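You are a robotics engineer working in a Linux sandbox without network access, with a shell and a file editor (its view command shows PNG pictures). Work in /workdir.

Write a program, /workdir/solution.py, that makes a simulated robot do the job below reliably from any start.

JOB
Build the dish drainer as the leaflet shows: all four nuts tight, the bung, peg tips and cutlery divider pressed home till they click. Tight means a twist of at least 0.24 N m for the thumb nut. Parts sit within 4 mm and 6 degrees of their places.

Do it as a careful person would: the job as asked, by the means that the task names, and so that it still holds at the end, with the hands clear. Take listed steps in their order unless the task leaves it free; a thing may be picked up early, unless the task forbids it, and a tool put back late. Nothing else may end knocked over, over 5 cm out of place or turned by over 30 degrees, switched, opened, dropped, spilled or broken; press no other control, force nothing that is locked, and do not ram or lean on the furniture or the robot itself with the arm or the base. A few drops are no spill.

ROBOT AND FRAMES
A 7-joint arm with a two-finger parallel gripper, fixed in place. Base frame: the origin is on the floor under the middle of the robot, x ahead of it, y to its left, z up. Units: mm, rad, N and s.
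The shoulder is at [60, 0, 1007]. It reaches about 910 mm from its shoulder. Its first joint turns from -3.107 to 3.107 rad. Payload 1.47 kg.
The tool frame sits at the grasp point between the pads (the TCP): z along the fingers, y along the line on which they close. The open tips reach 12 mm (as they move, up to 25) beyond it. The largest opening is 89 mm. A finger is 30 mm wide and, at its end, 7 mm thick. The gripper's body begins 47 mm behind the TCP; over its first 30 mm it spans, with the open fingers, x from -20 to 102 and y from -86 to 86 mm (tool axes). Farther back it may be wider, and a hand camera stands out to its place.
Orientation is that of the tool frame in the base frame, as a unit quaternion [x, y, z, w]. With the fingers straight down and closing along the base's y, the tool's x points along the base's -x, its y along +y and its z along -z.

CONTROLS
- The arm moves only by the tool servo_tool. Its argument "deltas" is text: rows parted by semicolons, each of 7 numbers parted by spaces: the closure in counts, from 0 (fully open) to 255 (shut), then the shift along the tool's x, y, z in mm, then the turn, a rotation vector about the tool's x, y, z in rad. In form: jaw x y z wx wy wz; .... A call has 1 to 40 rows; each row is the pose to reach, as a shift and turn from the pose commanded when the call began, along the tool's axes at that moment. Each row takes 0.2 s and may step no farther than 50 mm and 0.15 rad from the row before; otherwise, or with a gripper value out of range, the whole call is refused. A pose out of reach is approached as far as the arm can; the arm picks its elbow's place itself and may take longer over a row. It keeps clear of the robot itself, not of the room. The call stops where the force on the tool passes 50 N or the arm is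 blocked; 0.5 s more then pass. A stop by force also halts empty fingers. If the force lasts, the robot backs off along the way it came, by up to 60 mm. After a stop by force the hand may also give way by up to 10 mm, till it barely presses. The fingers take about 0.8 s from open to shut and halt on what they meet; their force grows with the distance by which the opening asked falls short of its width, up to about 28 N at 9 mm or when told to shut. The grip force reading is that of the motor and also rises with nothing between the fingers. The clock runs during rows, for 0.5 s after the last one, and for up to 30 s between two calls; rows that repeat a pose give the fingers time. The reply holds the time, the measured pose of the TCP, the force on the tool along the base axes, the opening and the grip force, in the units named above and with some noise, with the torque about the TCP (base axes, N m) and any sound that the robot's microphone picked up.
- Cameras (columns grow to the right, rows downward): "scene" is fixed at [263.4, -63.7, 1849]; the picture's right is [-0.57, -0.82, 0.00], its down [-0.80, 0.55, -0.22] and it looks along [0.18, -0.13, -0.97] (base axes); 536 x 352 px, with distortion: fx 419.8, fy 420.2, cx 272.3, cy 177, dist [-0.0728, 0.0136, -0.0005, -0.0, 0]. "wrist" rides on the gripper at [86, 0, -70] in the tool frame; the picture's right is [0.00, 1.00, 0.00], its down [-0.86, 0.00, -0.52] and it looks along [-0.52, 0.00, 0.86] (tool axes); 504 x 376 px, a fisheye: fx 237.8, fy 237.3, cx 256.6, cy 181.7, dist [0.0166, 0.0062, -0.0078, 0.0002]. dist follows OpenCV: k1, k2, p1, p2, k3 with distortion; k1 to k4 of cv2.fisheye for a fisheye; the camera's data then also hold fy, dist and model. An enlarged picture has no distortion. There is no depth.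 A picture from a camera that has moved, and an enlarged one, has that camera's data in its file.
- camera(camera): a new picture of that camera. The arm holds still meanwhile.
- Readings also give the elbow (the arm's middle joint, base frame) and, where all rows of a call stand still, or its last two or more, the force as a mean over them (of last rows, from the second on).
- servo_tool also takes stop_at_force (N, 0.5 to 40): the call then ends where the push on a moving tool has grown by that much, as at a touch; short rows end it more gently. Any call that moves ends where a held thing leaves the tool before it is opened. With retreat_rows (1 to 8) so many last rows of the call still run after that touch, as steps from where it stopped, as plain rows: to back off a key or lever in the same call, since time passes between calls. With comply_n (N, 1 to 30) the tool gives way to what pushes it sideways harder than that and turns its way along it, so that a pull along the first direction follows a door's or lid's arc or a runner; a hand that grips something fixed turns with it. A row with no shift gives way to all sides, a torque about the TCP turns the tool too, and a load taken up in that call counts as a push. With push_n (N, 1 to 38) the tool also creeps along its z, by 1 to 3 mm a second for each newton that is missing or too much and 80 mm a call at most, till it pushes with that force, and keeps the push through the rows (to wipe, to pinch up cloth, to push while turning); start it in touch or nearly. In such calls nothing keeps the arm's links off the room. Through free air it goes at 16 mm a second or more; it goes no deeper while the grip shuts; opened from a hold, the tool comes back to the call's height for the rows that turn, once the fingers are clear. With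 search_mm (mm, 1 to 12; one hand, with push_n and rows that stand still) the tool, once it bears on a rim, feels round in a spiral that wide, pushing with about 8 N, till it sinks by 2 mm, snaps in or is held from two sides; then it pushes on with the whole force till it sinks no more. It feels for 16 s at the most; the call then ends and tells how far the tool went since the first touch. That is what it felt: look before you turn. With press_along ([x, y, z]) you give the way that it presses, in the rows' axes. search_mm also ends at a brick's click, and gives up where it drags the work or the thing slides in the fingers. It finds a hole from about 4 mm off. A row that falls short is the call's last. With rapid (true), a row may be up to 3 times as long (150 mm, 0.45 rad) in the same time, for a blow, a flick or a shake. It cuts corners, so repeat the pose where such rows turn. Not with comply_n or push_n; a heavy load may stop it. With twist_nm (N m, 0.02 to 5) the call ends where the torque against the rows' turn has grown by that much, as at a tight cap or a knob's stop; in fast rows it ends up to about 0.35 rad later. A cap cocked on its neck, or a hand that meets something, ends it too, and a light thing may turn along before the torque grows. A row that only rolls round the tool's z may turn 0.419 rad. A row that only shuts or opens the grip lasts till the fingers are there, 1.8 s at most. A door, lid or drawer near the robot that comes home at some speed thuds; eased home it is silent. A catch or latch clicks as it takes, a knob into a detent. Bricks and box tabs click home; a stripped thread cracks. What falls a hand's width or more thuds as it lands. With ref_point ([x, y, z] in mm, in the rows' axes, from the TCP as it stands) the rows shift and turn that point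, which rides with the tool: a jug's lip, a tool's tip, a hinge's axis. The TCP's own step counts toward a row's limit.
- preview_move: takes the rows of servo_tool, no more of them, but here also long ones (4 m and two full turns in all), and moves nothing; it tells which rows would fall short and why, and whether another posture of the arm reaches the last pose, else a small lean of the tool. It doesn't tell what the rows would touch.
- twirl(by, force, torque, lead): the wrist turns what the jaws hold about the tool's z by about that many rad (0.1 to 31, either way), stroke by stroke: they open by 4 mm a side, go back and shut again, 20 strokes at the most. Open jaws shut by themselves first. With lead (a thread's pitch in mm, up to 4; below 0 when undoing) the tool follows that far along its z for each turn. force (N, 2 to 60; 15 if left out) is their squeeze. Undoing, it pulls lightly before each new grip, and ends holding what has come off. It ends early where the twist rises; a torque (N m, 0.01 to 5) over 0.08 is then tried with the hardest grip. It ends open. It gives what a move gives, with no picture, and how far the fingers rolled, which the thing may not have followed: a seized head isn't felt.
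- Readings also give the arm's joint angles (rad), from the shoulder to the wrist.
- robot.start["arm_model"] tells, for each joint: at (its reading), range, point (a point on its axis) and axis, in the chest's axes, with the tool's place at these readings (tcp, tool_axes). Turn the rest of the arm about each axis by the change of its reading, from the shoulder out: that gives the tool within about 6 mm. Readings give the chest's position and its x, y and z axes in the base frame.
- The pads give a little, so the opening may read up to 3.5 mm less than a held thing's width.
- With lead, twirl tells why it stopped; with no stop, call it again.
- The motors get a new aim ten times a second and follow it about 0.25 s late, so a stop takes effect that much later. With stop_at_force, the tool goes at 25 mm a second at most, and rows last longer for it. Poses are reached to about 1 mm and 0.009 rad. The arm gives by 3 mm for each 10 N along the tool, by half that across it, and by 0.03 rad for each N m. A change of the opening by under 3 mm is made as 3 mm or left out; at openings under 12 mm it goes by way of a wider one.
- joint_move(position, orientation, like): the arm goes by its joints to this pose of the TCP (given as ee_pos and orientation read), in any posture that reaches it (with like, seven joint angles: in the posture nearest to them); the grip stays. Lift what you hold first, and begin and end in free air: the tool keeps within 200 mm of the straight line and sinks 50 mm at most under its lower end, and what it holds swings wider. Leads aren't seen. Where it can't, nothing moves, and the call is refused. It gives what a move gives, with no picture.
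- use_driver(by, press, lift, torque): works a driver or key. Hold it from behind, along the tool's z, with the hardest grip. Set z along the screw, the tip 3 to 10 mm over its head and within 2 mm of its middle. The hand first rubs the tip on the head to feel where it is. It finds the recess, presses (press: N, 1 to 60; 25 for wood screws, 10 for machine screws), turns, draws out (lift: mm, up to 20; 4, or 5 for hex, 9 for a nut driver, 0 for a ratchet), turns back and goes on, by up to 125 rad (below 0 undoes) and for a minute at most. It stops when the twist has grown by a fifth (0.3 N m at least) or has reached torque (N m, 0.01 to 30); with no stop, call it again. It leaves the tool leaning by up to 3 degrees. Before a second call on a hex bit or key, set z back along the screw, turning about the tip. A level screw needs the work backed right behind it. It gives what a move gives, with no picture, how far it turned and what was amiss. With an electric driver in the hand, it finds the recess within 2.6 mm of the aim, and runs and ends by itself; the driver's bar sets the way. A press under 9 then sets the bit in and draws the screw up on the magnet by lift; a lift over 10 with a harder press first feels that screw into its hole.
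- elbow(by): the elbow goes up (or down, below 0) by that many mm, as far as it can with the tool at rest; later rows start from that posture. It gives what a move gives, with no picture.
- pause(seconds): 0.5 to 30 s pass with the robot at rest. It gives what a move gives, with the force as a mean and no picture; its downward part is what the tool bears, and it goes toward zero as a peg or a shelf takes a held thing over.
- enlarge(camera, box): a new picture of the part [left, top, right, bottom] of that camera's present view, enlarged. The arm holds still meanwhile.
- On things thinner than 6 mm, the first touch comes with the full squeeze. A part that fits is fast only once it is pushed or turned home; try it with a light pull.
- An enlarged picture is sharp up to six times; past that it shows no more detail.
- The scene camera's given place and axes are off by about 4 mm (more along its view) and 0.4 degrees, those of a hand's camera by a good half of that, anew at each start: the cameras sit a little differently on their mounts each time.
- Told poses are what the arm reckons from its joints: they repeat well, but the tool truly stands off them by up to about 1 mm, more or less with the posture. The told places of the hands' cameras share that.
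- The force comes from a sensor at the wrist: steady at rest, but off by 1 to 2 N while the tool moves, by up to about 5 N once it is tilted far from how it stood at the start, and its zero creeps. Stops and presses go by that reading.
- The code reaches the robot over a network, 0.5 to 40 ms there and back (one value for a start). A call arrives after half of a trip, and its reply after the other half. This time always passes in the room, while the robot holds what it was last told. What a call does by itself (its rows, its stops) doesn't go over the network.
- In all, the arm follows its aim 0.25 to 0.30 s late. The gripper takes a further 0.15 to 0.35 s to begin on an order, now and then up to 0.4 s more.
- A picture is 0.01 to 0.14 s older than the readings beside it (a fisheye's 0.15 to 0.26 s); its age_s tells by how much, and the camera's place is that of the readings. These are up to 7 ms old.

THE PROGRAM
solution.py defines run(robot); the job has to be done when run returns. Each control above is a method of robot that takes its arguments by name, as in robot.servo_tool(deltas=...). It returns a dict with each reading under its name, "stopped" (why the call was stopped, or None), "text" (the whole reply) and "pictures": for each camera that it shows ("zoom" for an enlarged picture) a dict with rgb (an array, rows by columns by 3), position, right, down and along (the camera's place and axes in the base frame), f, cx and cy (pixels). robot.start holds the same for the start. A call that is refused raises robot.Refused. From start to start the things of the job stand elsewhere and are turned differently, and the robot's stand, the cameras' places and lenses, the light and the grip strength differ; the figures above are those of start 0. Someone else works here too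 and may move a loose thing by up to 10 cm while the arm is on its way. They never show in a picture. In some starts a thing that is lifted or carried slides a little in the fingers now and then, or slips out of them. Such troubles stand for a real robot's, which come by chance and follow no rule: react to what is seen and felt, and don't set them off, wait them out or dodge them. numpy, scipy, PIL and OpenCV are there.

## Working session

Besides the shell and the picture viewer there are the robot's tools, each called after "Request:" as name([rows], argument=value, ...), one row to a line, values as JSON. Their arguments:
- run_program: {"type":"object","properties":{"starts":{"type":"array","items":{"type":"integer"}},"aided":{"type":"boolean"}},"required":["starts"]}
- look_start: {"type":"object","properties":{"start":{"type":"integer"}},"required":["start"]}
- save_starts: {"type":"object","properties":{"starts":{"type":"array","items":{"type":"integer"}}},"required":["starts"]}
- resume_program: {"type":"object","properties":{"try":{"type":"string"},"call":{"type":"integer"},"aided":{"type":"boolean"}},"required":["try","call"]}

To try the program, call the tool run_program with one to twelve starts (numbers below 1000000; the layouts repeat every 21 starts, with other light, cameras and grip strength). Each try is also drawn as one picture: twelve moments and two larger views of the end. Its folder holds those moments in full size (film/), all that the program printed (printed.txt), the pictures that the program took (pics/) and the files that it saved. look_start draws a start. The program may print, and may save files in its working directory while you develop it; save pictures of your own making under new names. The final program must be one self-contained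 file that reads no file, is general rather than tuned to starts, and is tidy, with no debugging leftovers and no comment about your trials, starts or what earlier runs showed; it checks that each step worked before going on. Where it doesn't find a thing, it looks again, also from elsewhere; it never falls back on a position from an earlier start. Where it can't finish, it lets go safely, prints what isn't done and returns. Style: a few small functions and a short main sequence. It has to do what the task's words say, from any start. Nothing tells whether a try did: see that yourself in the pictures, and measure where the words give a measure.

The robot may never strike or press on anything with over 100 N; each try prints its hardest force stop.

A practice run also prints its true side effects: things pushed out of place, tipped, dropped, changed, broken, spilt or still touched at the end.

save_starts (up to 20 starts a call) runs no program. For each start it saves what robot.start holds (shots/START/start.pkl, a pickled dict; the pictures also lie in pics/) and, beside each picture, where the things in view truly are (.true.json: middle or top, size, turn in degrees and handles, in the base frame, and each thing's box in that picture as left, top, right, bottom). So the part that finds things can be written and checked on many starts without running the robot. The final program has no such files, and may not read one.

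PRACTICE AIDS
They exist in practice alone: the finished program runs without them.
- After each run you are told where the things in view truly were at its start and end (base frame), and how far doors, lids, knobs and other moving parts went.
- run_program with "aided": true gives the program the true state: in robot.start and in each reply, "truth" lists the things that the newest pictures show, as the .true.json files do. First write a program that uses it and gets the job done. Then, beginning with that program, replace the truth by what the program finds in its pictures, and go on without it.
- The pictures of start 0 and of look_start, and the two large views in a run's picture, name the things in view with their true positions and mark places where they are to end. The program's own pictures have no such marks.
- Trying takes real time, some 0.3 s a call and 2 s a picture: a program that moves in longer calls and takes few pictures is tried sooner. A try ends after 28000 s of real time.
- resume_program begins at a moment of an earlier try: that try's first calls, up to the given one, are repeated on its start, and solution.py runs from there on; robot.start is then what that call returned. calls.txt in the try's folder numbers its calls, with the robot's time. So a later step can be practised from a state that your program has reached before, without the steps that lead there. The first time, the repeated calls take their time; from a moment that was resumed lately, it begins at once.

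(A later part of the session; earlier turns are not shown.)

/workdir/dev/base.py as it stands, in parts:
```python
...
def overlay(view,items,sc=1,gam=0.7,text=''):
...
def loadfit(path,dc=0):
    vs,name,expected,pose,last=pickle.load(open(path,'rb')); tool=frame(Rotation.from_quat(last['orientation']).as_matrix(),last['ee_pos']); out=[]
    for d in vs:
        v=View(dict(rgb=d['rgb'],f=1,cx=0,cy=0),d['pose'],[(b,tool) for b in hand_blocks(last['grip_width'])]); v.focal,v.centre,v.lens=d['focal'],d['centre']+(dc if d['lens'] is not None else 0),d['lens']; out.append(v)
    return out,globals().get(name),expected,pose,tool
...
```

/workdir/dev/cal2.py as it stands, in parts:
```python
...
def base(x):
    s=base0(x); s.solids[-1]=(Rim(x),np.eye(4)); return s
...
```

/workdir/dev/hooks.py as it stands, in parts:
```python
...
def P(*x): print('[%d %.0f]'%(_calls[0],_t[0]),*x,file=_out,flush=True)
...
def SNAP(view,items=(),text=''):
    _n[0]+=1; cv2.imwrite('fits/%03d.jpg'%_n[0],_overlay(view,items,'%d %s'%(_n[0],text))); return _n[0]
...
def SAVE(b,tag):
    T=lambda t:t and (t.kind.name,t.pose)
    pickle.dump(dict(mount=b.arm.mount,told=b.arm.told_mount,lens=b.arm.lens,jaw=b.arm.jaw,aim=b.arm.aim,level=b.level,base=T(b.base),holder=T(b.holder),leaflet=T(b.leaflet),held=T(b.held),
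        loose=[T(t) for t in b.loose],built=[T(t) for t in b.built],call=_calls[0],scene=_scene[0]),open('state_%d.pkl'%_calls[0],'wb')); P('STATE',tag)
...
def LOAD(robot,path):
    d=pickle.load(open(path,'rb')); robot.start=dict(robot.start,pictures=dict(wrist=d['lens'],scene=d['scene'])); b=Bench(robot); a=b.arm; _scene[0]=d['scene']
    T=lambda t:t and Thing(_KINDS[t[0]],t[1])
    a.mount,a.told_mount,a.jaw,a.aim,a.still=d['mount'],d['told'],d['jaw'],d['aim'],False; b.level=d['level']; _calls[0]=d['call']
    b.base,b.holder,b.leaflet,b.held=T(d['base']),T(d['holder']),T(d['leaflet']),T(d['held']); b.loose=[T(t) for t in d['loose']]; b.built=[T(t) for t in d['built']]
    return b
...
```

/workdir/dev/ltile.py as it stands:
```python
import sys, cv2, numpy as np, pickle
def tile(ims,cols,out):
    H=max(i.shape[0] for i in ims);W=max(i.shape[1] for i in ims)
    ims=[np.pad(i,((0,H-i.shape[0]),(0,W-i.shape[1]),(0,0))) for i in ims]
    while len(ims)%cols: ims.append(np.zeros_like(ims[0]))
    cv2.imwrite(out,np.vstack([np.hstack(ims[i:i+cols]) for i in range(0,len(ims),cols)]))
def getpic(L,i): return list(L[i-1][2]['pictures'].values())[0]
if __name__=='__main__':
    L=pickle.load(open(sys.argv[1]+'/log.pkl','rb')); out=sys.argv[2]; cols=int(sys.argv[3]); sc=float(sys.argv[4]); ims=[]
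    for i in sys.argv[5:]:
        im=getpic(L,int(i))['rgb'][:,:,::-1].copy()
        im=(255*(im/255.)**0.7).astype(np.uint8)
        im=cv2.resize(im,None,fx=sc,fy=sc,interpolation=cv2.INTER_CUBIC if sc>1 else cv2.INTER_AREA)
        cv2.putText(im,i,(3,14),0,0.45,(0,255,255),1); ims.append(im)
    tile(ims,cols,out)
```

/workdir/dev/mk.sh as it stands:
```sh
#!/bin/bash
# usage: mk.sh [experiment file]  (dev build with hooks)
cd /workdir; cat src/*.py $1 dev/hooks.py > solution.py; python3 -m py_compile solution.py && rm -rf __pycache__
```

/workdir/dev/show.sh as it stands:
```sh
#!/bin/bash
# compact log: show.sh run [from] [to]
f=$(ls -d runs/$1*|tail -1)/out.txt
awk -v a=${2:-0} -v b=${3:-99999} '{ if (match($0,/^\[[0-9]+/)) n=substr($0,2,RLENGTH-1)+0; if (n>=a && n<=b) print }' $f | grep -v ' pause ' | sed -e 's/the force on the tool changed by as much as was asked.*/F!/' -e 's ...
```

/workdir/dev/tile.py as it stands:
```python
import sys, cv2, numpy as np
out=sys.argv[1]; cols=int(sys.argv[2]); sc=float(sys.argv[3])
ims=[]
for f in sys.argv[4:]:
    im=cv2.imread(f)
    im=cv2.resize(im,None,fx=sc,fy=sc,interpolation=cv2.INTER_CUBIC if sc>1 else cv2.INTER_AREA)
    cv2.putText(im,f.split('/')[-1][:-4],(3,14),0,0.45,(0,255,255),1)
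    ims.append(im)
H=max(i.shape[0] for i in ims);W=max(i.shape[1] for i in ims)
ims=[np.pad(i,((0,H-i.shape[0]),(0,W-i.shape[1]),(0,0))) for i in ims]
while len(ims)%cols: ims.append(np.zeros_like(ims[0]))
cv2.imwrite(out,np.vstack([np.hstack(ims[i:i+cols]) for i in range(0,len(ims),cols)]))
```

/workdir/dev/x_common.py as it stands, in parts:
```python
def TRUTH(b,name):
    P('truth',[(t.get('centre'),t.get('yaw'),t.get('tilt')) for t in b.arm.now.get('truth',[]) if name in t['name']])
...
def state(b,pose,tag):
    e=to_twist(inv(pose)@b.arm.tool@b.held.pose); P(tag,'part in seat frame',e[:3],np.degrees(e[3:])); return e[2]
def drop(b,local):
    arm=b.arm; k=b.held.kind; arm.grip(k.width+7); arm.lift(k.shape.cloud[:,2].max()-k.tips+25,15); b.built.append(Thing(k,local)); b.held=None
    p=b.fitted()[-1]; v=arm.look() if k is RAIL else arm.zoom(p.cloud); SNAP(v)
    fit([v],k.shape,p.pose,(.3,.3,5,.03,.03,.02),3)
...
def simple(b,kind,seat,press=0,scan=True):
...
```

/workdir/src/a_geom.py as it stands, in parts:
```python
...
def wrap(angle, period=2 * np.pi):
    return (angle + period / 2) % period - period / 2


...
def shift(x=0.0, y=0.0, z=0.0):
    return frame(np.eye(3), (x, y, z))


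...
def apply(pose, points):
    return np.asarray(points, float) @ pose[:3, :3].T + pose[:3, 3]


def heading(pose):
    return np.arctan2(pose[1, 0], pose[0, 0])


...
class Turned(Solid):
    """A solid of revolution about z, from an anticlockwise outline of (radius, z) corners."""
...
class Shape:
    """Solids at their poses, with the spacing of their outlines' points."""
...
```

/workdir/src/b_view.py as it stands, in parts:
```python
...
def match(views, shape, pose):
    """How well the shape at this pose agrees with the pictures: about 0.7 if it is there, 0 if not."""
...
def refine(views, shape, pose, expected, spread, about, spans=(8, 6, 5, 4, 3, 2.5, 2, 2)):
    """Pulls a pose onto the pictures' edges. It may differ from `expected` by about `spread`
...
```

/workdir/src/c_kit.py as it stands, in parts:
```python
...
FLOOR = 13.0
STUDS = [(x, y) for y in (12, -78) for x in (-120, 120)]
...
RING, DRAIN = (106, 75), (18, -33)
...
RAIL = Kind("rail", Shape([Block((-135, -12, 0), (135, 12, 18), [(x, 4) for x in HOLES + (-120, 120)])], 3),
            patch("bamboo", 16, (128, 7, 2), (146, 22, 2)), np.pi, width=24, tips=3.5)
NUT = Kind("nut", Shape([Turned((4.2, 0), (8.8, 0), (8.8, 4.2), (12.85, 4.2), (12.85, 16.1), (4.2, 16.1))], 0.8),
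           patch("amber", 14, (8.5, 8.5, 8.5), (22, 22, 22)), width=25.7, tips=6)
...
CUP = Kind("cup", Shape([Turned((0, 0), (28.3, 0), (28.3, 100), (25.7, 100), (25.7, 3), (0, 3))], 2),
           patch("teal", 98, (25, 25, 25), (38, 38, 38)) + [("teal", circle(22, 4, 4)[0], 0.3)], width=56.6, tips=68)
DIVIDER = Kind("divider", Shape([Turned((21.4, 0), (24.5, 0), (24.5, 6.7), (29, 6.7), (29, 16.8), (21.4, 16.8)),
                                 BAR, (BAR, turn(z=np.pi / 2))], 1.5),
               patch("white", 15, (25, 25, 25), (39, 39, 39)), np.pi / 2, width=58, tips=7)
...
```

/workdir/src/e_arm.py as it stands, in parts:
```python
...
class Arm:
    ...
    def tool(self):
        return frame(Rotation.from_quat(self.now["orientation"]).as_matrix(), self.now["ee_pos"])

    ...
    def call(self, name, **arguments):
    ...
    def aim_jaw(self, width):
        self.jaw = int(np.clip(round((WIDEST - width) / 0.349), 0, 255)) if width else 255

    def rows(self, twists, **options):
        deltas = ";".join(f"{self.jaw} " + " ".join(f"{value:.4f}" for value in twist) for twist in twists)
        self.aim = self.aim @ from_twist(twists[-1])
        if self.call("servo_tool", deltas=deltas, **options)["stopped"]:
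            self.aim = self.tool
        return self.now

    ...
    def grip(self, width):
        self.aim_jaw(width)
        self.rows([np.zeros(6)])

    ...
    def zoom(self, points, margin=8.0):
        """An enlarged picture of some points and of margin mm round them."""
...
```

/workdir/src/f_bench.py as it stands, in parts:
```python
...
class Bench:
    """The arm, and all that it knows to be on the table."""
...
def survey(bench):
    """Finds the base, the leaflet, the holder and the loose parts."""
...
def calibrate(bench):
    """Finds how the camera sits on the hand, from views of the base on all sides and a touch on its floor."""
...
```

View /workdir/dev/t.png

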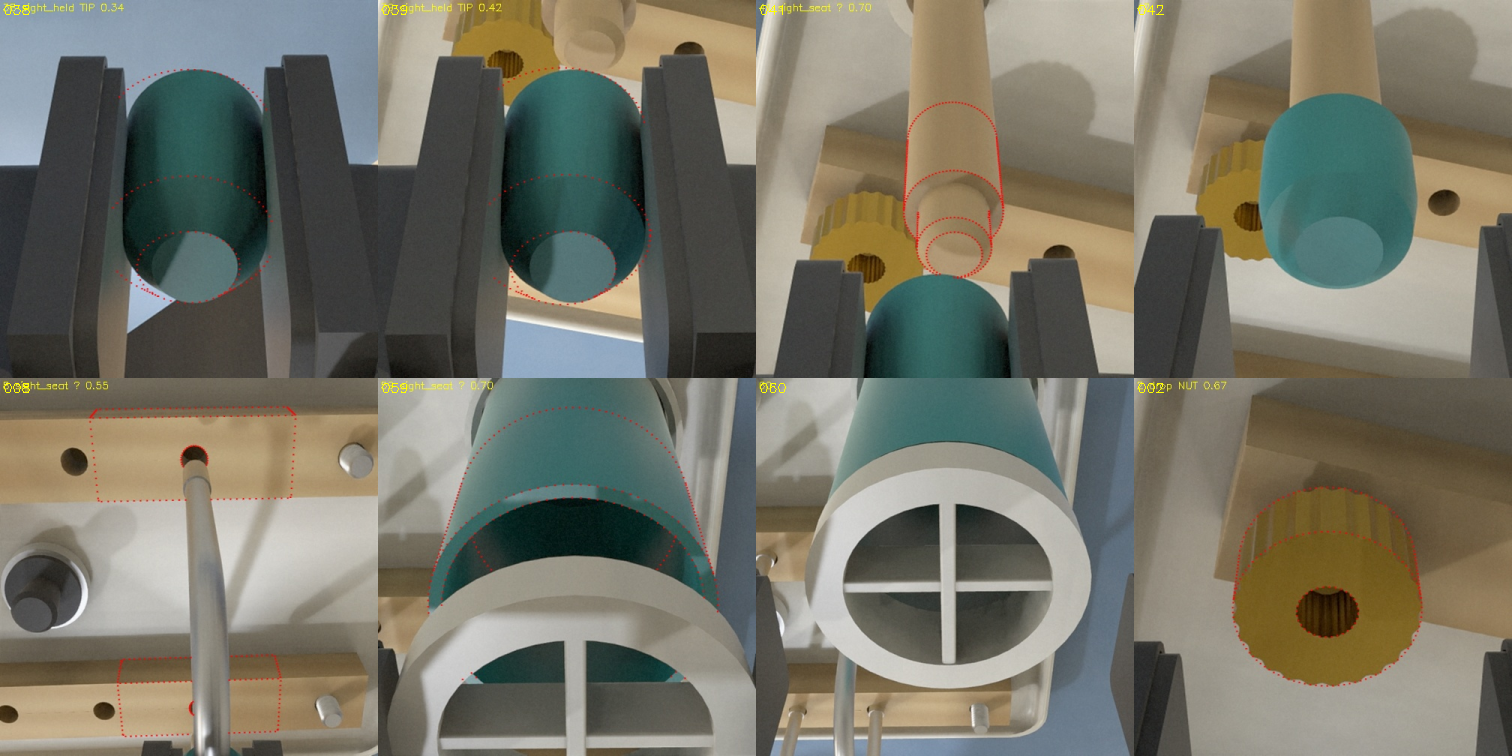

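```bash
cd /workdir && cat > dev/tipfit.py <<'E'
exec(open('dev/base.py').read())
from scipy.optimize import minimize
D=[loadfit('runs/014_start1/fits/%03d.pkl'%n) for n in (36,37,38,39,43)]
def mk(x): return Shape([Turned((0,0),(x[0],0),(x[1],x[2]),(x[3],x[4]),(x[5],x[6]),(0,x[6]))],0.5)
def poses(sh): return [refine(vs,sh,po,ex,np.array((2,2,0.5,0,0,0)),ex,(8,6,4,3,2,2)) for vs,_,ex,po,_ in D]
x=np.array([9,10.3,10,10,16,5.3,21.])
for it in range(3):
    ps=poses(mk(x))
    f=lambda x:-sum(match(d[0],mk(x),p) for d,p in zip(D,ps))
    r=minimize(f,x,method='Nelder-Mead',options=dict(maxfev=250,initial_simplex=np.r_[[x],x+np.diag([.5,.3,3,.5,1.5,.4,.5])])); x=r.x; print(x,-r.fun/5)
sh=mk(x); ps=poses(sh); print([round(match(d[0],sh,p),2) for d,p in zip(D,ps)],[p[:3,3]-d[3][:3,3] for d,p in zip(D,ps)])
tile([overlay(d[0][0],[(sh,p)],gam=.5) for d,p in zip(D,ps)],3,'dev/t.png')
E
time python3 dev/tipfit.py
```

```text
[ 9.79 10.16  9.63  9.3  16.7   5.54 20.76] 0.5729270174005473
[10.35 10.29  9.06  9.36 16.67  5.48 20.75] 0.6956490006439159
[10.32 10.35 10.21  9.34 16.67  5.47 20.73] 0.7063085963709523
[np.float64(0.91), np.float64(0.9), np.float64(0.41), np.float64(0.45), np.float64(0.88)] [array([1.02, 0.01, 1.56]), array([ 1.09, -0.  ,  1.27]), array([ 0.24, -0.06,  0.49]), array([ 0.2 , -1.11, -0.68]), array([0.56, 0.86, 1.73])]
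real	0m11.514s
user	0m11.150s
sys	0m0.230s
```

View /workdir/dev/t.png

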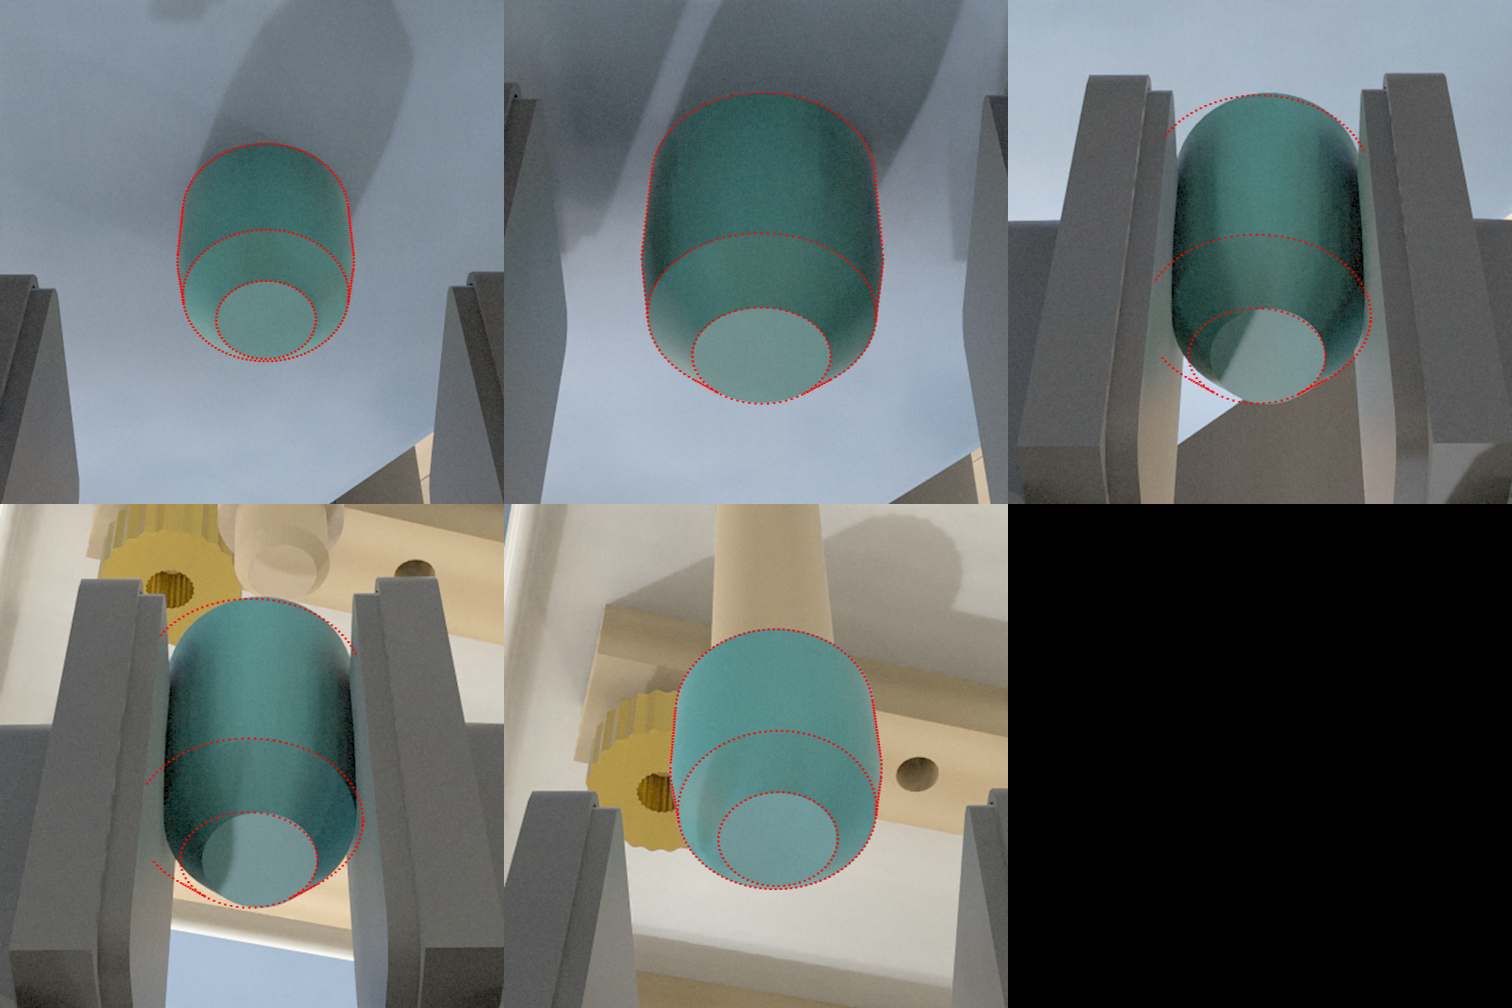

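```bash
cd /workdir && cat > dev/e9.py <<'E'
def run(robot):
    b=Bench(robot); arm=b.arm; t=time.time(); P(time.strftime('%X'))
    survey(b); calibrate(b); SAVE(b,'calibrated'); P([t.kind.name for t in b.loose])
    local,pose,goal=simple(b,CUP,shift(*RING,13)); drop(b,local); SAVE(b,'cup done')
    local,pose,goal=simple(b,DIVIDER,shift(*RING,106.3))
    for k in range(1,8):
        r=arm.rows([[0,0,2,0,0,0],[0,0,4,0,0,0]]); state(b,pose,'step'); P(r['torque'])
        if 'snap' in r['text'] or r['stopped'] or r['force'][2]>42: break
    P({k:v for k,v in r.items() if k not in('truth','text','pictures')})
    drop(b,local); SAVE(b,'divider done')
    local,pose,goal=simple(b,RAIL,shift(0,-78,FLOOR)); drop(b,local); SAVE(b,'rail done')
    local,pose,goal=simple(b,NUT,shift(*STUDS[2],31)); SAVE(b,'nut on')
    r=arm.call('twirl',by=31,force=15,torque=0.3,lead=1.25); state(b,pose,'twirled'); P({k:v for k,v in r.items() if k not in('truth','text','pictures')})
    arm.aim_jaw(38); arm.rows([[0,0,0,0,0,-0.4],[0,0,0,0,0,-0.8]]); SNAP(arm.zoom(apply(pose,NUT.shape.cloud))); TRUTH(b,'nut'); arm.grip(0); P(arm.now['torque'])
    for k in range(10):
        r=arm.rows([[0,0,0,0,0,0.018]]); P(r['torque'],np.degrees(heading(arm.tool)))
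        if abs(r['torque'][2])>0.45: break
    arm.grip(38); SNAP(arm.zoom(apply(pose,NUT.shape.cloud))); TRUTH(b,'nut'); P(time.strftime('%X'))
E
dev/mk.sh "dev/x_common.py dev/e9.py"
```

```text
(no output)
```

Request:
run_program(starts=[2,3], aided=true)

```text
start 2: the program ran to its end; ended at 251 s after 151 calls; force stops 0; side effects: none; picture: runs/015_start2/film.png
truly, at the start (base frame, mm): dish drainer base middle [530.0, -153.0, 761.0], turned -86.0 degrees; bamboo rail middle [523.0, 65.0, 749.0], turned 179.0 degrees; bamboo rail middle [529.0, 131.0, 749.0], turned 3.0 degrees; plate hoop middle [482.0, -430.0, 795.0], turned -84.0 degrees; plate hoop middle [486.0, -466.0, 795.0], turned -84.0 degrees; plate hoop middle [490.0, -502.0, 795.0], turned -84.0 degrees; plate hoop middle [493.0, -533.0, 795.0], turned -84.0 degrees; plate hoop middle [497.0, -574.0, 795.0], turned -84.0 degrees; glass peg middle [583.0, -430.0, 801.0], turned -84.0 degrees; glass peg middle [589.0, -489.0, 801.0], turned -84.0 degrees; glass peg middle [595.0, -549.0, 801.0], turned -84.0 degrees; cutlery cup middle [505.0, 305.0, 790.0], turned -157.0 degrees; drain bung middle [373.0, -148.0, 753.0], turned -84.0 degrees; thumb nut middle [314.0, 155.0, 748.0], turned -136.0 degrees; thumb nut middle [365.0, -434.0, 748.0], turned -35.0 degrees; thumb nut middle [359.0, -265.0, 748.0], turned 164.0 degrees
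truly, at the end (base frame, mm): dish drainer base middle [531.0, -153.0, 761.0], turned -86.0 degrees; bamboo rail middle [453.0, -158.0, 762.0], turned 94.0 degrees; bamboo rail middle [529.0, 131.0, 749.0], turned 3.0 degrees; plate hoop middle [482.0, -430.0, 795.0], turned -84.0 degrees; plate hoop middle [486.0, -466.0, 795.0], turned -84.0 degrees; plate hoop middle [490.0, -502.0, 795.0], turned -84.0 degrees; plate hoop middle [493.0, -533.0, 795.0], turned -84.0 degrees; plate hoop middle [497.0, -574.0, 795.0], turned -84.0 degrees; glass peg middle [583.0, -430.0, 801.0], turned -84.0 degrees; glass peg middle [589.0, -489.0, 801.0], turned -84.0 degrees; glass peg middle [595.0, -549.0, 801.0], turned -84.0 degrees; cutlery cup middle [612.0, -254.0, 803.0], turned 146.0 degrees; drain bung middle [373.0, -148.0, 753.0], turned -84.0 degrees; thumb nut middle [314.0, 155.0, 748.0], turned -136.0 degrees; thumb nut middle [365.0, -434.0, 748.0], turned -35.0 degrees; thumb nut middle [445.0, -39.0, 779.0], turned -135.0 degrees

start 3: the program ran to its end; ended at 251 s after 150 calls; force stops 0; side effects: none; picture: runs/015_start3/film.png
truly, at the start (base frame, mm): dish drainer base middle [506.0, 443.0, 761.0], turned -48.0 degrees; bamboo rail middle [330.0, 550.0, 749.0], turned 45.0 degrees; bamboo rail middle [273.0, 573.0, 749.0], turned 43.0 degrees; plate hoop middle [658.0, 183.0, 795.0], turned -37.0 degrees; plate hoop middle [687.0, 161.0, 795.0], turned -37.0 degrees; plate hoop middle [715.0, 139.0, 795.0], turned -37.0 degrees; plate hoop middle [740.0, 120.0, 795.0], turned -37.0 degrees; plate hoop middle [773.0, 96.0, 795.0], turned -37.0 degrees; glass peg middle [726.0, 256.0, 801.0], turned -37.0 degrees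; glass peg middle [774.0, 220.0, 801.0], turned -37.0 degrees; glass peg middle [822.0, 184.0, 801.0], turned -37.0 degrees; cutlery cup middle [74.0, 697.0, 790.0], turned 0.0 degrees; drain bung middle [633.0, 38.0, 753.0], turned -166.0 degrees; thumb nut middle [424.0, 267.0, 748.0], turned -132.0 degrees; thumb nut middle [278.0, 382.0, 748.0], turned 55.0 degrees; thumb nut middle [344.0, 386.0, 748.0], turned 173.0 degrees
truly, at the end (base frame, mm): dish drainer base middle [506.0, 443.0, 761.0], turned -48.0 degrees; bamboo rail middle [448.0, 391.0, 762.0], turned 132.0 degrees; bamboo rail middle [273.0, 573.0, 749.0], turned 43.0 degrees; plate hoop middle [658.0, 183.0, 795.0], turned -37.0 degrees; plate hoop middle [687.0, 161.0, 795.0], turned -37.0 degrees; plate hoop middle [715.0, 139.0, 795.0], turned -37.0 degrees; plate hoop middle [740.0, 120.0, 795.0], turned -37.0 degrees; plate hoop middle [773.0, 96.0, 795.0], turned -37.0 degrees; glass peg middle [726.0, 256.0, 801.0], turned -37.0 degrees; glass peg middle [774.0, 220.0, 801.0], turned -37.0 degrees; glass peg middle [822.0, 184.0, 801.0], turned -37.0 degrees; cutlery cup middle [634.0, 415.0, 803.0], turned -53.0 degrees; drain bung middle [633.0, 38.0, 753.0], turned -166.0 degrees; thumb nut middle [424.0, 267.0, 748.0], turned -132.0 degrees; thumb nut middle [278.0, 382.0, 748.0], turned 55.0 degrees; thumb nut middle [368.0, 479.0, 779.0], turned -179.0 degrees
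```

```bash
cd /workdir; for s in 2 3; do echo == $s; dev/show.sh 015_start$s | grep -v ' fit ' | grep -v 'servo [0-9]* [0-9]* [^{]*w [0-9.]*$' | grep -v STATE | grep -v 'stop_at_force.: 8' | cut -c1-520; done;  dev/show.sh 015_start2 75 90 | grep servo;  dev/show.sh 015_start3 75 90 | grep servo
```

```text
== 2
[0 0] 10:52:51
[26 49]    servo 17 255 -0.0469 -0.0104 24 0 -0 -0 {'stop_at_force': 4} > 517.5 -104.0 777.5 F -0.6 0.1 0.9 w 0.0 stopped in row 8: F!
[28 51] ['hoop', 'hoop', 'hoop', 'hoop', 'hoop', 'peg', 'peg', 'peg', 'bung', 'rail', 'rail', 'nut', 'nut', 'nut', 'nut', 'tip', 'tip', 'tip', 'cup', 'divider']
[31 58] rescan cup [array([505.39, 305.59, 740.  ])]
[49 80] hover part in seat frame [ 0.24  0.42 12.4 ] [ 0.14 -0.01 -0.21]
[50 82]    servo 11 255 0.0218 -0.0312 16 -0 -0 0 {'stop_at_force': 6} > 614.1 -254.0 842.5 F -0.6 0.6 3.6 w 56.0
[50 82] touch part in seat frame [-0.06  0.87 -1.  ] [ 0.14 -0.01 -0.21]
[57 92] rescan divider [array([351.73, 289.82, 740.  ])]
[75 112] hover part in seat frame [0.11 0.87 9.95] [ 0.06 -0.08  0.11]
[76 115]    servo 10 255 0.0495 -0.0053 13.7 0 -0 -0 {'stop_at_force': 6} > 614.8 -254.4 875.4 F -0.6 0.1 0.6 w 56.0 stopped in row 10: F!
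[76 115] touch part in seat frame [0.11 0.77 0.75] [ 0.06 -0.08  0.11]
[77 116] step part in seat frame [0.22 0.97 0.65] [ 0.06 -0.08  0.11]
[77 116] [0.06, 0.13, 0.0]
[78 117] step part in seat frame [0.53 0.8  0.55] [ 0.16 -0.13  0.11]
[78 117] [0.08, 0.17, 0.01]
[79 118] step part in seat frame [0.87 1.13 0.55] [ 0.27 -0.18  0.11]
[79 118] [0.14, 0.26, 0.01]
[80 119] step part in seat frame [1.38 2.21 0.35] [ 0.48 -0.27  0.11]
[80 119] [0.1, 0.29, 0.01]
[81 120]    servo 2 255 0 0 4 0 0 0  > 616.8 -256.3 874.1 F -6.8 3.7 27.4 w 56.0 heard: snap
[81 120] step part in seat frame [ 2.29  3.01 -0.55] [ 0.79 -0.41  0.11]
[81 120] [0.07, 0.26, 0.0]
[81 120] {'stopped': None, 't': 119.5, 'ee_pos': [616.8, -256.3, 874.1], 'orientation': [0.937, -0.35, 0.006, 0.0], 'force': [-6.8, 3.7, 27.4], 'torque': [0.07, 0.26, 0.0], 'grip_width': 56.0, 'grasp_force': 27.4, 'joint angles': [0.173, 0.733, -0.824, 1.515, 
[89 128] rescan rail [array([529.85, 131.05, 740.  ]), array([523.36,  65.12, 740.  ])]
[106 144] hover part in seat frame [ 0.15  0.64 33.39] [0.02 0.11 0.16]
[107 150]    servo 24 255 -0.0248 0.144 36 0 -0 0 {'stop_at_force': 6} > 452.9 -159.5 781.7 F -0.2 -0.4 0.0 w 23.9 stopped in row 24: F!
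[107 150] touch part in seat frame [-0.24  0.56 -0.51] [0.02 0.27 0.16]
[114 157] rescan nut [array([ 365.51, -433.73,  740.  ]), array([ 360.43, -265.76,  740.  ]), array([ 325.92, -315.14,  740.  ])]
[132 172] hover part in seat frame [ 0.35  0.19 14.94] [-0.09 -0.05  0.11]
[133 175]    servo 13 255 0.0944 -0.0691 18 0 -0 -0 {'stop_at_force': 6} > 445.9 -38.4 806.1 F -0.1 -0.4 0.0 w 26.0 stopped in row 12: F!
[133 175] touch part in seat frame [-0.14  0.71  2.34] [-0.   -0.12  0.11]
[134 238]    twirl {'by': 31, 'force': 15, 'torque': 0.3, 'lead': 1.25} > 444.9 -38.5 802.5 F -0.1 -0.2 0.1 w 39.1 fingers rolled: 18.151 strokes: 7
[134 238] twirled part in seat frame [ 0.97  0.51 -1.27] [  -0.51    1.29 -140.86]
[134 238] {'stopped': None, 't': 238.1, 'ee_pos': [444.9, -38.5, 802.5], 'orientation': [-0.238, 0.971, 0.007, -0.006], 'force': [-0.1, -0.2, 0.1], 'mean force': [-0.03, -0.38, -0.02], 'torque': [0.04, -0.01, 0.02], 'grip_width': 39.1, 'grasp_force': 0.1, 'joi
[137 240] truth [([314.0, 155.0, 748.0], -136.0, 0), ([365.0, -434.0, 748.0], -35.0, 0), ([445.0, -39.0, 779.0], -125.0, 0)]
[138 241] [0.03, 0.02, 0.0]
[139 242] [0.03, 0.02, 0.02] -107.56706443935305
[140 243] [0.02, 0.02, -0.01] -108.64556212593537
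[141 244] [0.04, -0.01, 0.02] -109.63228069229102
[142 244] [0.06, 0.0, 0.02] -110.61822583852573
[143 245] [0.03, 0.0, 0.02] -111.50855949590579
[144 246] [0.0, -0.01, 0.01] -112.42966773901972
[145 246] [0.06, -0.01, 0.03] -113.82781842772481
[146 247] [0.01, 0.01, 0.03] -114.65382484673675
[147 248] [0.07, -0.02, -0.02] -115.83158088342714
[148 249] [0.01, -0.02, 0.02] -116.6576132272425
[151 251] truth [([314.0, 155.0, 748.0], -136.0, 0), ([365.0, -434.0, 748.0], -35.0, 0), ([445.0, -39.0, 779.0], -135.0, 0)]
[151 251] 11:01:00
[151 251] end
== 3
[0 0] 10:52:51
[26 52]    servo 17 255 -0.101 0.0364 24 0 -0 0 {'stop_at_force': 4} > 464.9 472.9 777.4 F 0.2 0.0 0.7 w 0.0 stopped in row 12: F!
[28 54] ['hoop', 'hoop', 'hoop', 'hoop', 'hoop', 'peg', 'peg', 'peg', 'bung', 'rail', 'rail', 'nut', 'nut', 'nut', 'nut', 'tip', 'tip', 'tip', 'cup', 'divider']
[31 62] rescan cup [array([ 74.29, 696.91, 739.9 ])]
[49 81] hover part in seat frame [ 0.46 -1.22 12.66] [0.1  0.12 0.04]
[50 84]    servo 11 255 -2.42 -0.0642 15.8 -0 -0 -0 {'stop_at_force': 6} > 633.0 413.6 844.6 F 0.1 -0.3 4.4 w 56.3
[50 84] touch part in seat frame [ 0.43 -0.65  0.06] [0.1  0.12 0.04]
[57 92] rescan divider [array([207.3 , 673.36, 739.9 ])]
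[75 113] hover part in seat frame [ 0.97 -0.4  10.33] [0.01 0.09 0.02]
[76 116]    servo 10 255 -2.07 0.04 13.5 0 0 0 {'stop_at_force': 6} > 634.2 413.8 877.3 F 0.2 0.1 1.1 w 56.0 stopped in row 10: F!
[76 116] touch part in seat frame [ 0.53 -0.    1.43] [0.01 0.09 0.02]
[77 116] step part in seat frame [0.73 0.11 1.42] [ 0.21 -0.02  0.02]
[77 116] [-0.04, 0.13, -0.01]
[78 117] step part in seat frame [0.79 1.33 1.42] [0.37 0.02 0.02]
[78 117] [-0.08, 0.23, -0.01]
[79 118] step part in seat frame [0.99 2.17 1.02] [ 0.47 -0.03  0.02]
[79 118] [-0.13, 0.23, -0.02]
[80 119]    servo 2 255 0 0 4 0 0 0  > 636.4 415.5 876.6 F -5.3 -2.3 17.6 w 56.0 heard: snap
[80 119] step part in seat frame [0.8  3.01 0.72] [ 0.47 -0.02 -0.09]
[80 119] [-0.2, 0.31, -0.07]
[80 119] {'stopped': None, 't': 119.3, 'ee_pos': [636.4, 415.5, 876.6], 'orientation': [0.969, 0.234, 0.077, -0.021], 'force': [-5.3, -2.3, 17.6], 'torque': [-0.2, 0.31, -0.07], 'grip_width': 56.0, 'grasp_force': 27.9, 'joint angles': [0.942, 0.895, -0.539, 1.
[88 128] rescan rail [array([272.49, 573.21, 739.9 ]), array([329.94, 549.44, 739.9 ])]
[105 144] hover part in seat frame [ 0.18 -0.24 32.29] [-0.3  -0.06 -0.14]
[106 150]    servo 24 255 -0.113 0.0195 36 -0 -0 -0 {'stop_at_force': 6} > 448.3 391.0 781.0 F 0.3 -0.2 1.0 w 24.0 stopped in row 24: F!
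[106 150] touch part in seat frame [ 0.29 -0.55 -0.11] [-0.09  0.03 -0.03]
[113 157] rescan nut [array([343.18, 385.19, 739.9 ]), array([422.32, 267.28, 739.9 ]), array([350.87, 260.9 , 739.9 ]), array([277.65, 382.01, 739.9 ])]
[131 172] hover part in seat frame [-0.42  0.08 16.21] [ 0.07  0.26 -0.18]
[132 175]    servo 12 255 0.183 -0.114 18 0 0 0 {'stop_at_force': 6} > 368.2 479.4 805.8 F 0.3 0.3 0.6 w 25.6 stopped in row 11: F!
[132 175] touch part in seat frame [-0.26 -0.16  3.51] [ 0.07  0.26 -0.18]
[133 238]    twirl {'by': 31, 'force': 15, 'torque': 0.3, 'lead': 1.25} > 368.2 478.8 803.0 F 0.3 0.3 0.4 w 38.4 fingers rolled: 19.024 strokes: 7
[133 238] twirled part in seat frame [-0.17  0.34  0.71] [  1.     0.46 169.63]
[133 238] {'stopped': None, 't': 237.8, 'ee_pos': [368.2, 478.8, 803.0], 'orientation': [-0.399, 0.917, 0.004, -0.003], 'force': [0.3, 0.3, 0.4], 'mean force': [0.39, 0.29, 0.42], 'torque': [-0.02, 0.04, 0.0], 'grip_width': 38.4, 'grasp_force': 0.1, 'joint ang
[136 240] truth [([424.0, 267.0, 748.0], -132.0, 0), ([278.0, 382.0, 748.0], 55.0, 0), ([368.0, 479.0, 779.0], -178.0, 0)]
[137 241] [0.0, 0.06, 0.09]
[138 242] [-0.07, 0.04, 0.19] -87.89389979812385
[139 243] [-0.01, 0.08, 0.24] -88.78559460844794
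[140 243] [-0.02, 0.05, 0.22] -90.00028656200055
[141 244] [0.01, 0.07, 0.24] -90.97273996103662
[142 245] [0.01, 0.04, 0.22] -91.94505319604593
[143 246] [-0.02, 0.06, 0.19] -93.00019304708472
[144 246] [-0.02, -0.08, 0.17] -94.45896407554898
[145 247] [0.0, 0.08, 0.17] -95.10661130169929
[146 248] [-0.04, 0.05, 0.16] -96.32450526886821
[147 248] [0.03, 0.14, 0.12] -97.13325387297303
[150 251] truth [([424.0, 267.0, 748.0], -132.0, 0), ([278.0, 382.0, 748.0], 55.0, 0), ([368.0, 479.0, 779.0], -179.0, 0)]
[150 251] 11:00:49
[150 251] end
[75 112]    servo 1 255 0.492 -0.069 13.5 -0.0005 -0.0028 -0.0008  > 614.9 -254.4 884.6 F 0.0 -0.1 -0.1 w 56.0
[76 115]    servo 10 255 0.0495 -0.0053 13.7 0 -0 -0 {'stop_at_force': 6} > 614.8 -254.4 875.4 F -0.6 0.1 0.6 w 56.0 stopped in row 10: F!
[77 116]    servo 2 255 0 0 4 0 0 0  > 615.0 -254.5 875.3 F -2.5 0.2 6.4 w 56.0
[78 117]    servo 2 255 0 0 4 0 0 0  > 614.8 -254.8 875.2 F -4.1 1.3 12.0 w 56.0
[79 118]    servo 2 255 0 0 4 0 0 0  > 615.1 -255.1 875.2 F -5.9 2.5 18.0 w 56.0
[80 119]    servo 2 255 0 0 4 0 0 0  > 616.1 -255.5 875.0 F -6.8 3.4 23.5 w 56.0
[81 120]    servo 2 255 0 0 4 0 0 0  > 616.8 -256.3 874.1 F -6.8 3.7 27.4 w 56.0 heard: snap
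[82 122]    servo 1 68 0 0 0 0 0 0  > 617.3 -256.2 874.3 F 0.0 -0.2 0.2 w 65.2
[83 123]    servo 3 68 0.391 -0.146 -34.8 0 0 0  > 615.0 -254.3 889.7 F -0.1 -0.1 -0.2 w 65.2
[86 125]    servo 1 68 -0.027 0.0035 -10.2 -0 -0 -0  > 614.9 -254.0 900.1 F -0.1 0.0 0.0 w 65.2
[87 127]    servo 11 0 -353 -99.8 -99.1 0.214 0.471 -0.84  > 415.1 52.4 1000.2 F 0.1 -0.1 -0.1 w 88.7
[90 131]    servo 6 146 -2.78 2.6 234 -0.039 -0.498 0.155  > 523.4 64.9 792.3 F -0.6 -0.2 0.1 w 38.0
[75 113]    servo 1 255 -2.14 0.507 13.6 0.0007 -0.0011 0.0001  > 634.2 413.2 886.2 F 0.2 0.3 0.1 w 56.0
[76 116]    servo 10 255 -2.07 0.04 13.5 0 0 0 {'stop_at_force': 6} > 634.2 413.8 877.3 F 0.2 0.1 1.1 w 56.0 stopped in row 10: F!
[77 116]    servo 2 255 0 0 4 0 0 0  > 634.3 413.7 877.3 F -0.4 -0.1 5.3 w 56.0
[78 117]    servo 2 255 0 0 4 0 0 0  > 635.2 414.4 877.3 F -1.8 -1.3 9.8 w 56.0
[79 118]    servo 2 255 0 0 4 0 0 0  > 635.9 414.8 876.9 F -3.7 -1.7 14.0 w 56.0
[80 119]    servo 2 255 0 0 4 0 0 0  > 636.4 415.5 876.6 F -5.3 -2.3 17.6 w 56.0 heard: snap
[81 121]    servo 1 68 0 0 0 0 0 0  > 636.8 416.1 876.2 F 0.5 0.3 0.2 w 65.3
[82 122]    servo 3 68 5.53 -0.162 -34.4 0 0 0  > 635.9 414.3 896.8 F 0.3 0.2 0.0 w 65.3
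[85 124]    servo 1 68 0.483 -0.0102 -3.21 -0 -0 0  > 635.8 414.2 899.5 F 0.3 0.3 0.1 w 65.3
[86 127]    servo 11 0 -282 -193 -143 0.202 0.338 -0.61  > 281.2 449.4 999.0 F 0.4 0.2 0.3 w 88.8
[89 130]    servo 6 146 -0.961 -0.901 235 -0.0806 -0.494 0.319  > 330.9 550.8 792.4 F 0.3 0.3 0.4 w 37.6
```

```bash
cd /workdir && grep "'stopped'" runs/015_start*/out.txt | grep 'mean force' | cut -c330-; cat runs/015_start2/printed.txt | head; tail -22 runs/015_start2/calls.txt | head -8; dev/show.sh 015_start2 133 140 | grep servo; dev/show.sh 015_start3 133 148 | grep servo
```

```text
.173, 0.593, 2.684], 'elbow': [121.0, -37.8, 1296.0], 'chest position': [0.3, -0.0, 1007.0], 'chest axes': [[1.0, 0.0, 0.0], [0.0, 1.0, 0.0], [0.0, 0.0, 1.0]], 'fingers rolled': 18.151, 'strokes': 7}
2, 3.056], 'elbow': [109.9, 198.9, 1223.0], 'chest position': [-0.1, 0.0, 1007.1], 'chest axes': [[1.0, 0.0, 0.0], [0.0, 1.0, 0.0], [0.0, 0.0, 1.0]], 'fingers rolled': 19.024, 'strokes': 7}
130 171.4 s camera
131 171.6 s enlarge
132 172.4 s servo_tool
133 175.3 s servo_tool
134 238.1 s twirl
135 239.0 s servo_tool
136 240.0 s pause
137 240.0 s enlarge
[133 175]    servo 13 255 0.0944 -0.0691 18 0 -0 -0 {'stop_at_force': 6} > 445.9 -38.4 806.1 F -0.1 -0.4 0.0 w 26.0 stopped in row 12: F!
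[135 239]    servo 2 146 0 0 0 0 0 -0.8  > 445.3 -37.8 803.5 F -0.1 -0.4 -0.4 w 39.1
[138 241]    servo 1 255 0 0 0 0 0 0  > 445.2 -37.7 803.3 F -1.0 -0.1 0.1 w 25.3
[139 242]    servo 1 255 0 0 0 0 0 0.018  > 445.2 -37.7 803.3 F -0.1 0.0 -0.1 w 25.3
[140 243]    servo 1 255 0 0 0 0 0 0.018  > 445.2 -37.7 803.3 F 0.2 0.1 0.1 w 25.3
[134 239]    servo 2 146 0 0 0 0 0 -0.8  > 367.0 478.9 803.1 F 0.5 0.4 0.4 w 38.4
[137 241]    servo 1 255 0 0 0 0 0 0  > 368.0 478.6 802.9 F 0.2 0.2 0.3 w 25.9
[138 242]    servo 1 255 0 0 0 0 0 0.018  > 367.9 478.7 802.9 F 0.7 0.5 0.4 w 25.9
[139 243]    servo 1 255 0 0 0 0 0 0.018  > 367.9 478.8 802.9 F 0.6 0.5 0.5 w 25.9
[140 243]    servo 1 255 0 0 0 0 0 0.018  > 367.9 478.9 802.9 F 0.9 0.6 0.4 w 25.9
[141 244]    servo 1 255 0 0 0 0 0 0.018  > 367.9 479.0 802.8 F 0.7 0.4 0.2 w 25.9
[142 245]    servo 1 255 0 0 0 0 0 0.018  > 368.0 479.0 802.8 F 0.4 0.3 0.4 w 25.9
[143 246]    servo 1 255 0 0 0 0 0 0.018  > 368.0 479.0 802.8 F 0.2 0.5 0.6 w 25.9
[144 246]    servo 1 255 0 0 0 0 0 0.018  > 368.0 479.0 802.8 F 0.0 0.5 0.4 w 25.6
[145 247]    servo 1 255 0 0 0 0 0 0.018  > 368.0 479.1 802.8 F 0.5 0.3 0.4 w 25.6
[146 248]    servo 1 255 0 0 0 0 0 0.018  > 368.0 479.1 802.8 F 0.5 0.5 0.4 w 25.6
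[147 248]    servo 1 255 0 0 0 0 0 0.018  > 368.0 479.2 802.8 F 0.6 0.3 0.4 w 25.6
[148 250]    servo 1 146 0 0 0 0 0 0  > 368.0 479.1 802.8 F 0.4 0.3 0.3 w 37.6
```

```bash
cd /workdir && python3 dev/tile.py dev/t.png 4 0.7 $(ls runs/015_start2/fits/*.jpg | tail -4) $(ls runs/015_start3/fits/*.jpg | tail -4)
```

```text
(no output)
```

View /workdir/dev/t.png

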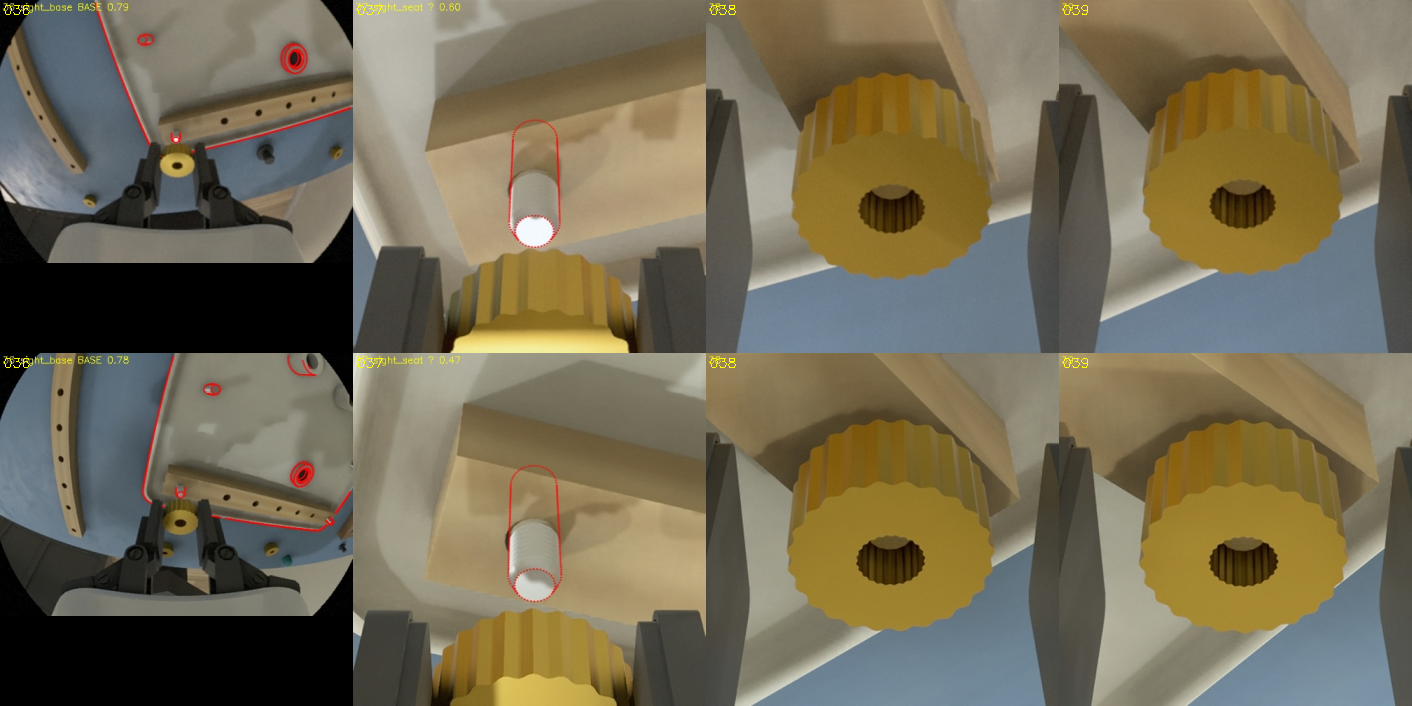

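```bash
cd /workdir && cat > dev/e10.py <<'E'
def probe(b,pose,n,step,tag,back=0.6,dz=0,dx=0):
    arm=b.arm; arm.aim_jaw(36); arm.rows([[0,0,0,0,0,-back/2],[dx,0,dz,0,0,-back]]); arm.grip(0); T=[arm.now['torque'][2]]; h=heading(arm.tool); W=[]
    for k in range(n):
        r=arm.rows([[0,0,0,0,0,step]]); T.append(r['torque'][2]); W.append(r['grip_width'])
        if abs(r['torque'][2])>0.5: break
    P('PROBE',tag,T,W,'turned',np.degrees(wrap(heading(arm.tool)-h)),r['grasp_force'],'z',arm.tool[2,3]-pose[2,3]-25); arm.grip(36); arm.zoom(apply(pose,NUT.shape.cloud)); TRUTH(b,'nut')
def run(robot):
    b=LOAD(robot,'/workdir/runs/015_start2/state_133.pkl'); arm=b.arm; arm.aim=arm.tool
    pose=b.base.pose@shift(*STUDS[2],31)
    r=arm.call('twirl',by=6,force=15,torque=0.3,lead=1.25); P({k:v for k,v in r.items() if k not in('truth','pictures')}); arm.zoom(apply(pose,NUT.shape.cloud)); TRUTH(b,'nut')
    probe(b,pose,16,0.027,'a')
    r=arm.call('twirl',by=1,force=40,torque=0.4,lead=1.25); P(r['text'],r['stopped']); arm.zoom(apply(pose,NUT.shape.cloud)); TRUTH(b,'nut')
    probe(b,pose,16,0.027,'deeper',dz=pose[2,3]+25+2-arm.tool[2,3] and arm.tool[2,3]-pose[2,3]-27)
    probe(b,pose,10,-0.018,'undo',back=0)
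E
dev/mk.sh "dev/x_common.py dev/e10.py"; ls runs/015_start2/*.pkl
```

```text
runs/015_start2/state_106.pkl
runs/015_start2/state_111.pkl
runs/015_start2/state_132.pkl
runs/015_start2/state_133.pkl
runs/015_start2/state_28.pkl
runs/015_start2/state_49.pkl
runs/015_start2/state_54.pkl
runs/015_start2/state_75.pkl
runs/015_start2/state_85.pkl
```

Request:
resume_program(try="runs/015_start2", call=134, aided=true)

```text
start 2: the program crashed; ended at 295 s after 28 calls; force stops 0; side effects: none; picture: runs/016_start2/film.png
truly, at the start (base frame, mm): dish drainer base middle [530.0, -153.0, 761.0], turned -86.0 degrees; bamboo rail middle [523.0, 65.0, 749.0], turned 179.0 degrees; bamboo rail middle [529.0, 131.0, 749.0], turned 3.0 degrees; plate hoop middle [482.0, -430.0, 795.0], turned -84.0 degrees; plate hoop middle [486.0, -466.0, 795.0], turned -84.0 degrees; plate hoop middle [490.0, -502.0, 795.0], turned -84.0 degrees; plate hoop middle [493.0, -533.0, 795.0], turned -84.0 degrees; plate hoop middle [497.0, -574.0, 795.0], turned -84.0 degrees; glass peg middle [583.0, -430.0, 801.0], turned -84.0 degrees; glass peg middle [589.0, -489.0, 801.0], turned -84.0 degrees; glass peg middle [595.0, -549.0, 801.0], turned -84.0 degrees; cutlery cup middle [505.0, 305.0, 790.0], turned -157.0 degrees; drain bung middle [373.0, -148.0, 753.0], turned -84.0 degrees; thumb nut middle [314.0, 155.0, 748.0], turned -136.0 degrees; thumb nut middle [365.0, -434.0, 748.0], turned -35.0 degrees; thumb nut middle [359.0, -265.0, 748.0], turned 164.0 degrees
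truly, at the end (base frame, mm): dish drainer base middle [531.0, -153.0, 761.0], turned -86.0 degrees; bamboo rail middle [453.0, -158.0, 762.0], turned 94.0 degrees; bamboo rail middle [529.0, 131.0, 749.0], turned 3.0 degrees; plate hoop middle [482.0, -430.0, 795.0], turned -84.0 degrees; plate hoop middle [486.0, -466.0, 795.0], turned -84.0 degrees; plate hoop middle [490.0, -502.0, 795.0], turned -84.0 degrees; plate hoop middle [493.0, -533.0, 795.0], turned -84.0 degrees; plate hoop middle [497.0, -574.0, 795.0], turned -84.0 degrees; glass peg middle [583.0, -430.0, 801.0], turned -84.0 degrees; glass peg middle [589.0, -489.0, 801.0], turned -84.0 degrees; glass peg middle [595.0, -549.0, 801.0], turned -84.0 degrees; cutlery cup middle [612.0, -254.0, 803.0], turned 146.0 degrees; drain bung middle [373.0, -148.0, 753.0], turned -84.0 degrees; thumb nut middle [314.0, 155.0, 748.0], turned -136.0 degrees; thumb nut middle [365.0, -434.0, 748.0], turned -35.0 degrees; thumb nut middle [445.0, -38.0, 779.0], turned -173.0 degrees
Traceback (most recent call last):
  File "solution.py", line 1123, in run
    _scene[0]=robot.start.get('pictures',{}).get('scene'); _run2(robot)
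                                                           ~~~~~^^^^^^^
  File "solution.py", line 1105, in run
    try: _run(Rec(robot))
         ~~~~^^^^^^^^^^^^
  File "solution.py", line 1056, in run
    probe(b,pose,16,0.027,'deeper',dz=pose[2,3]+25+2-arm.tool[2,3] and arm.tool[2,3]-pose[2,3]-27)
    ~~~~~^^^^^^^^^^^^^^^^^^^^^^^^^^^^^^^^^^^^^^^^^^^^^^^^^^^^^^^^^^^^^^^^^^^^^^^^^^^^^^^^^^^^^^^^^
  File "solution.py", line 1045, in probe
    arm=b.arm; arm.aim_jaw(36); arm.rows([[0,0,0,0,0,-back/2],[dx,0,dz,0,0,-back]]); arm.grip(0); T=[arm.now['torque'][2]]; h=heading(arm.tool); W=[]
                                ~~~~~~~~^^^^^^^^^^^^^^^^^^^^^^^^^^^^^^^^^^^^^^^^^^^
  File "solution.py", line 688, in rows
    if self.call("servo_tool", deltas=deltas, **options)["stopped"]:
       ~~~~~~~~~^^^^^^^^^^^^^^^^^^^^^^^^^^^^^^^^^^^^^^^^
  File "solution.py", line 669, in call
    self.now = getattr(self.robot, name)(**arguments)
               ~~~~~~~~~~~~~~~~~~~~~~~~~^^^^^^^^^^^^^
  File "solution.py", line 1090, in f
    _calls[0]+=1; r=getattr(s._r,name)(**k)
                    ~~~~~~~~~~~~~~~~~~^^^^^
Refused: row 2 steps farther than a row can; nothing moved
```

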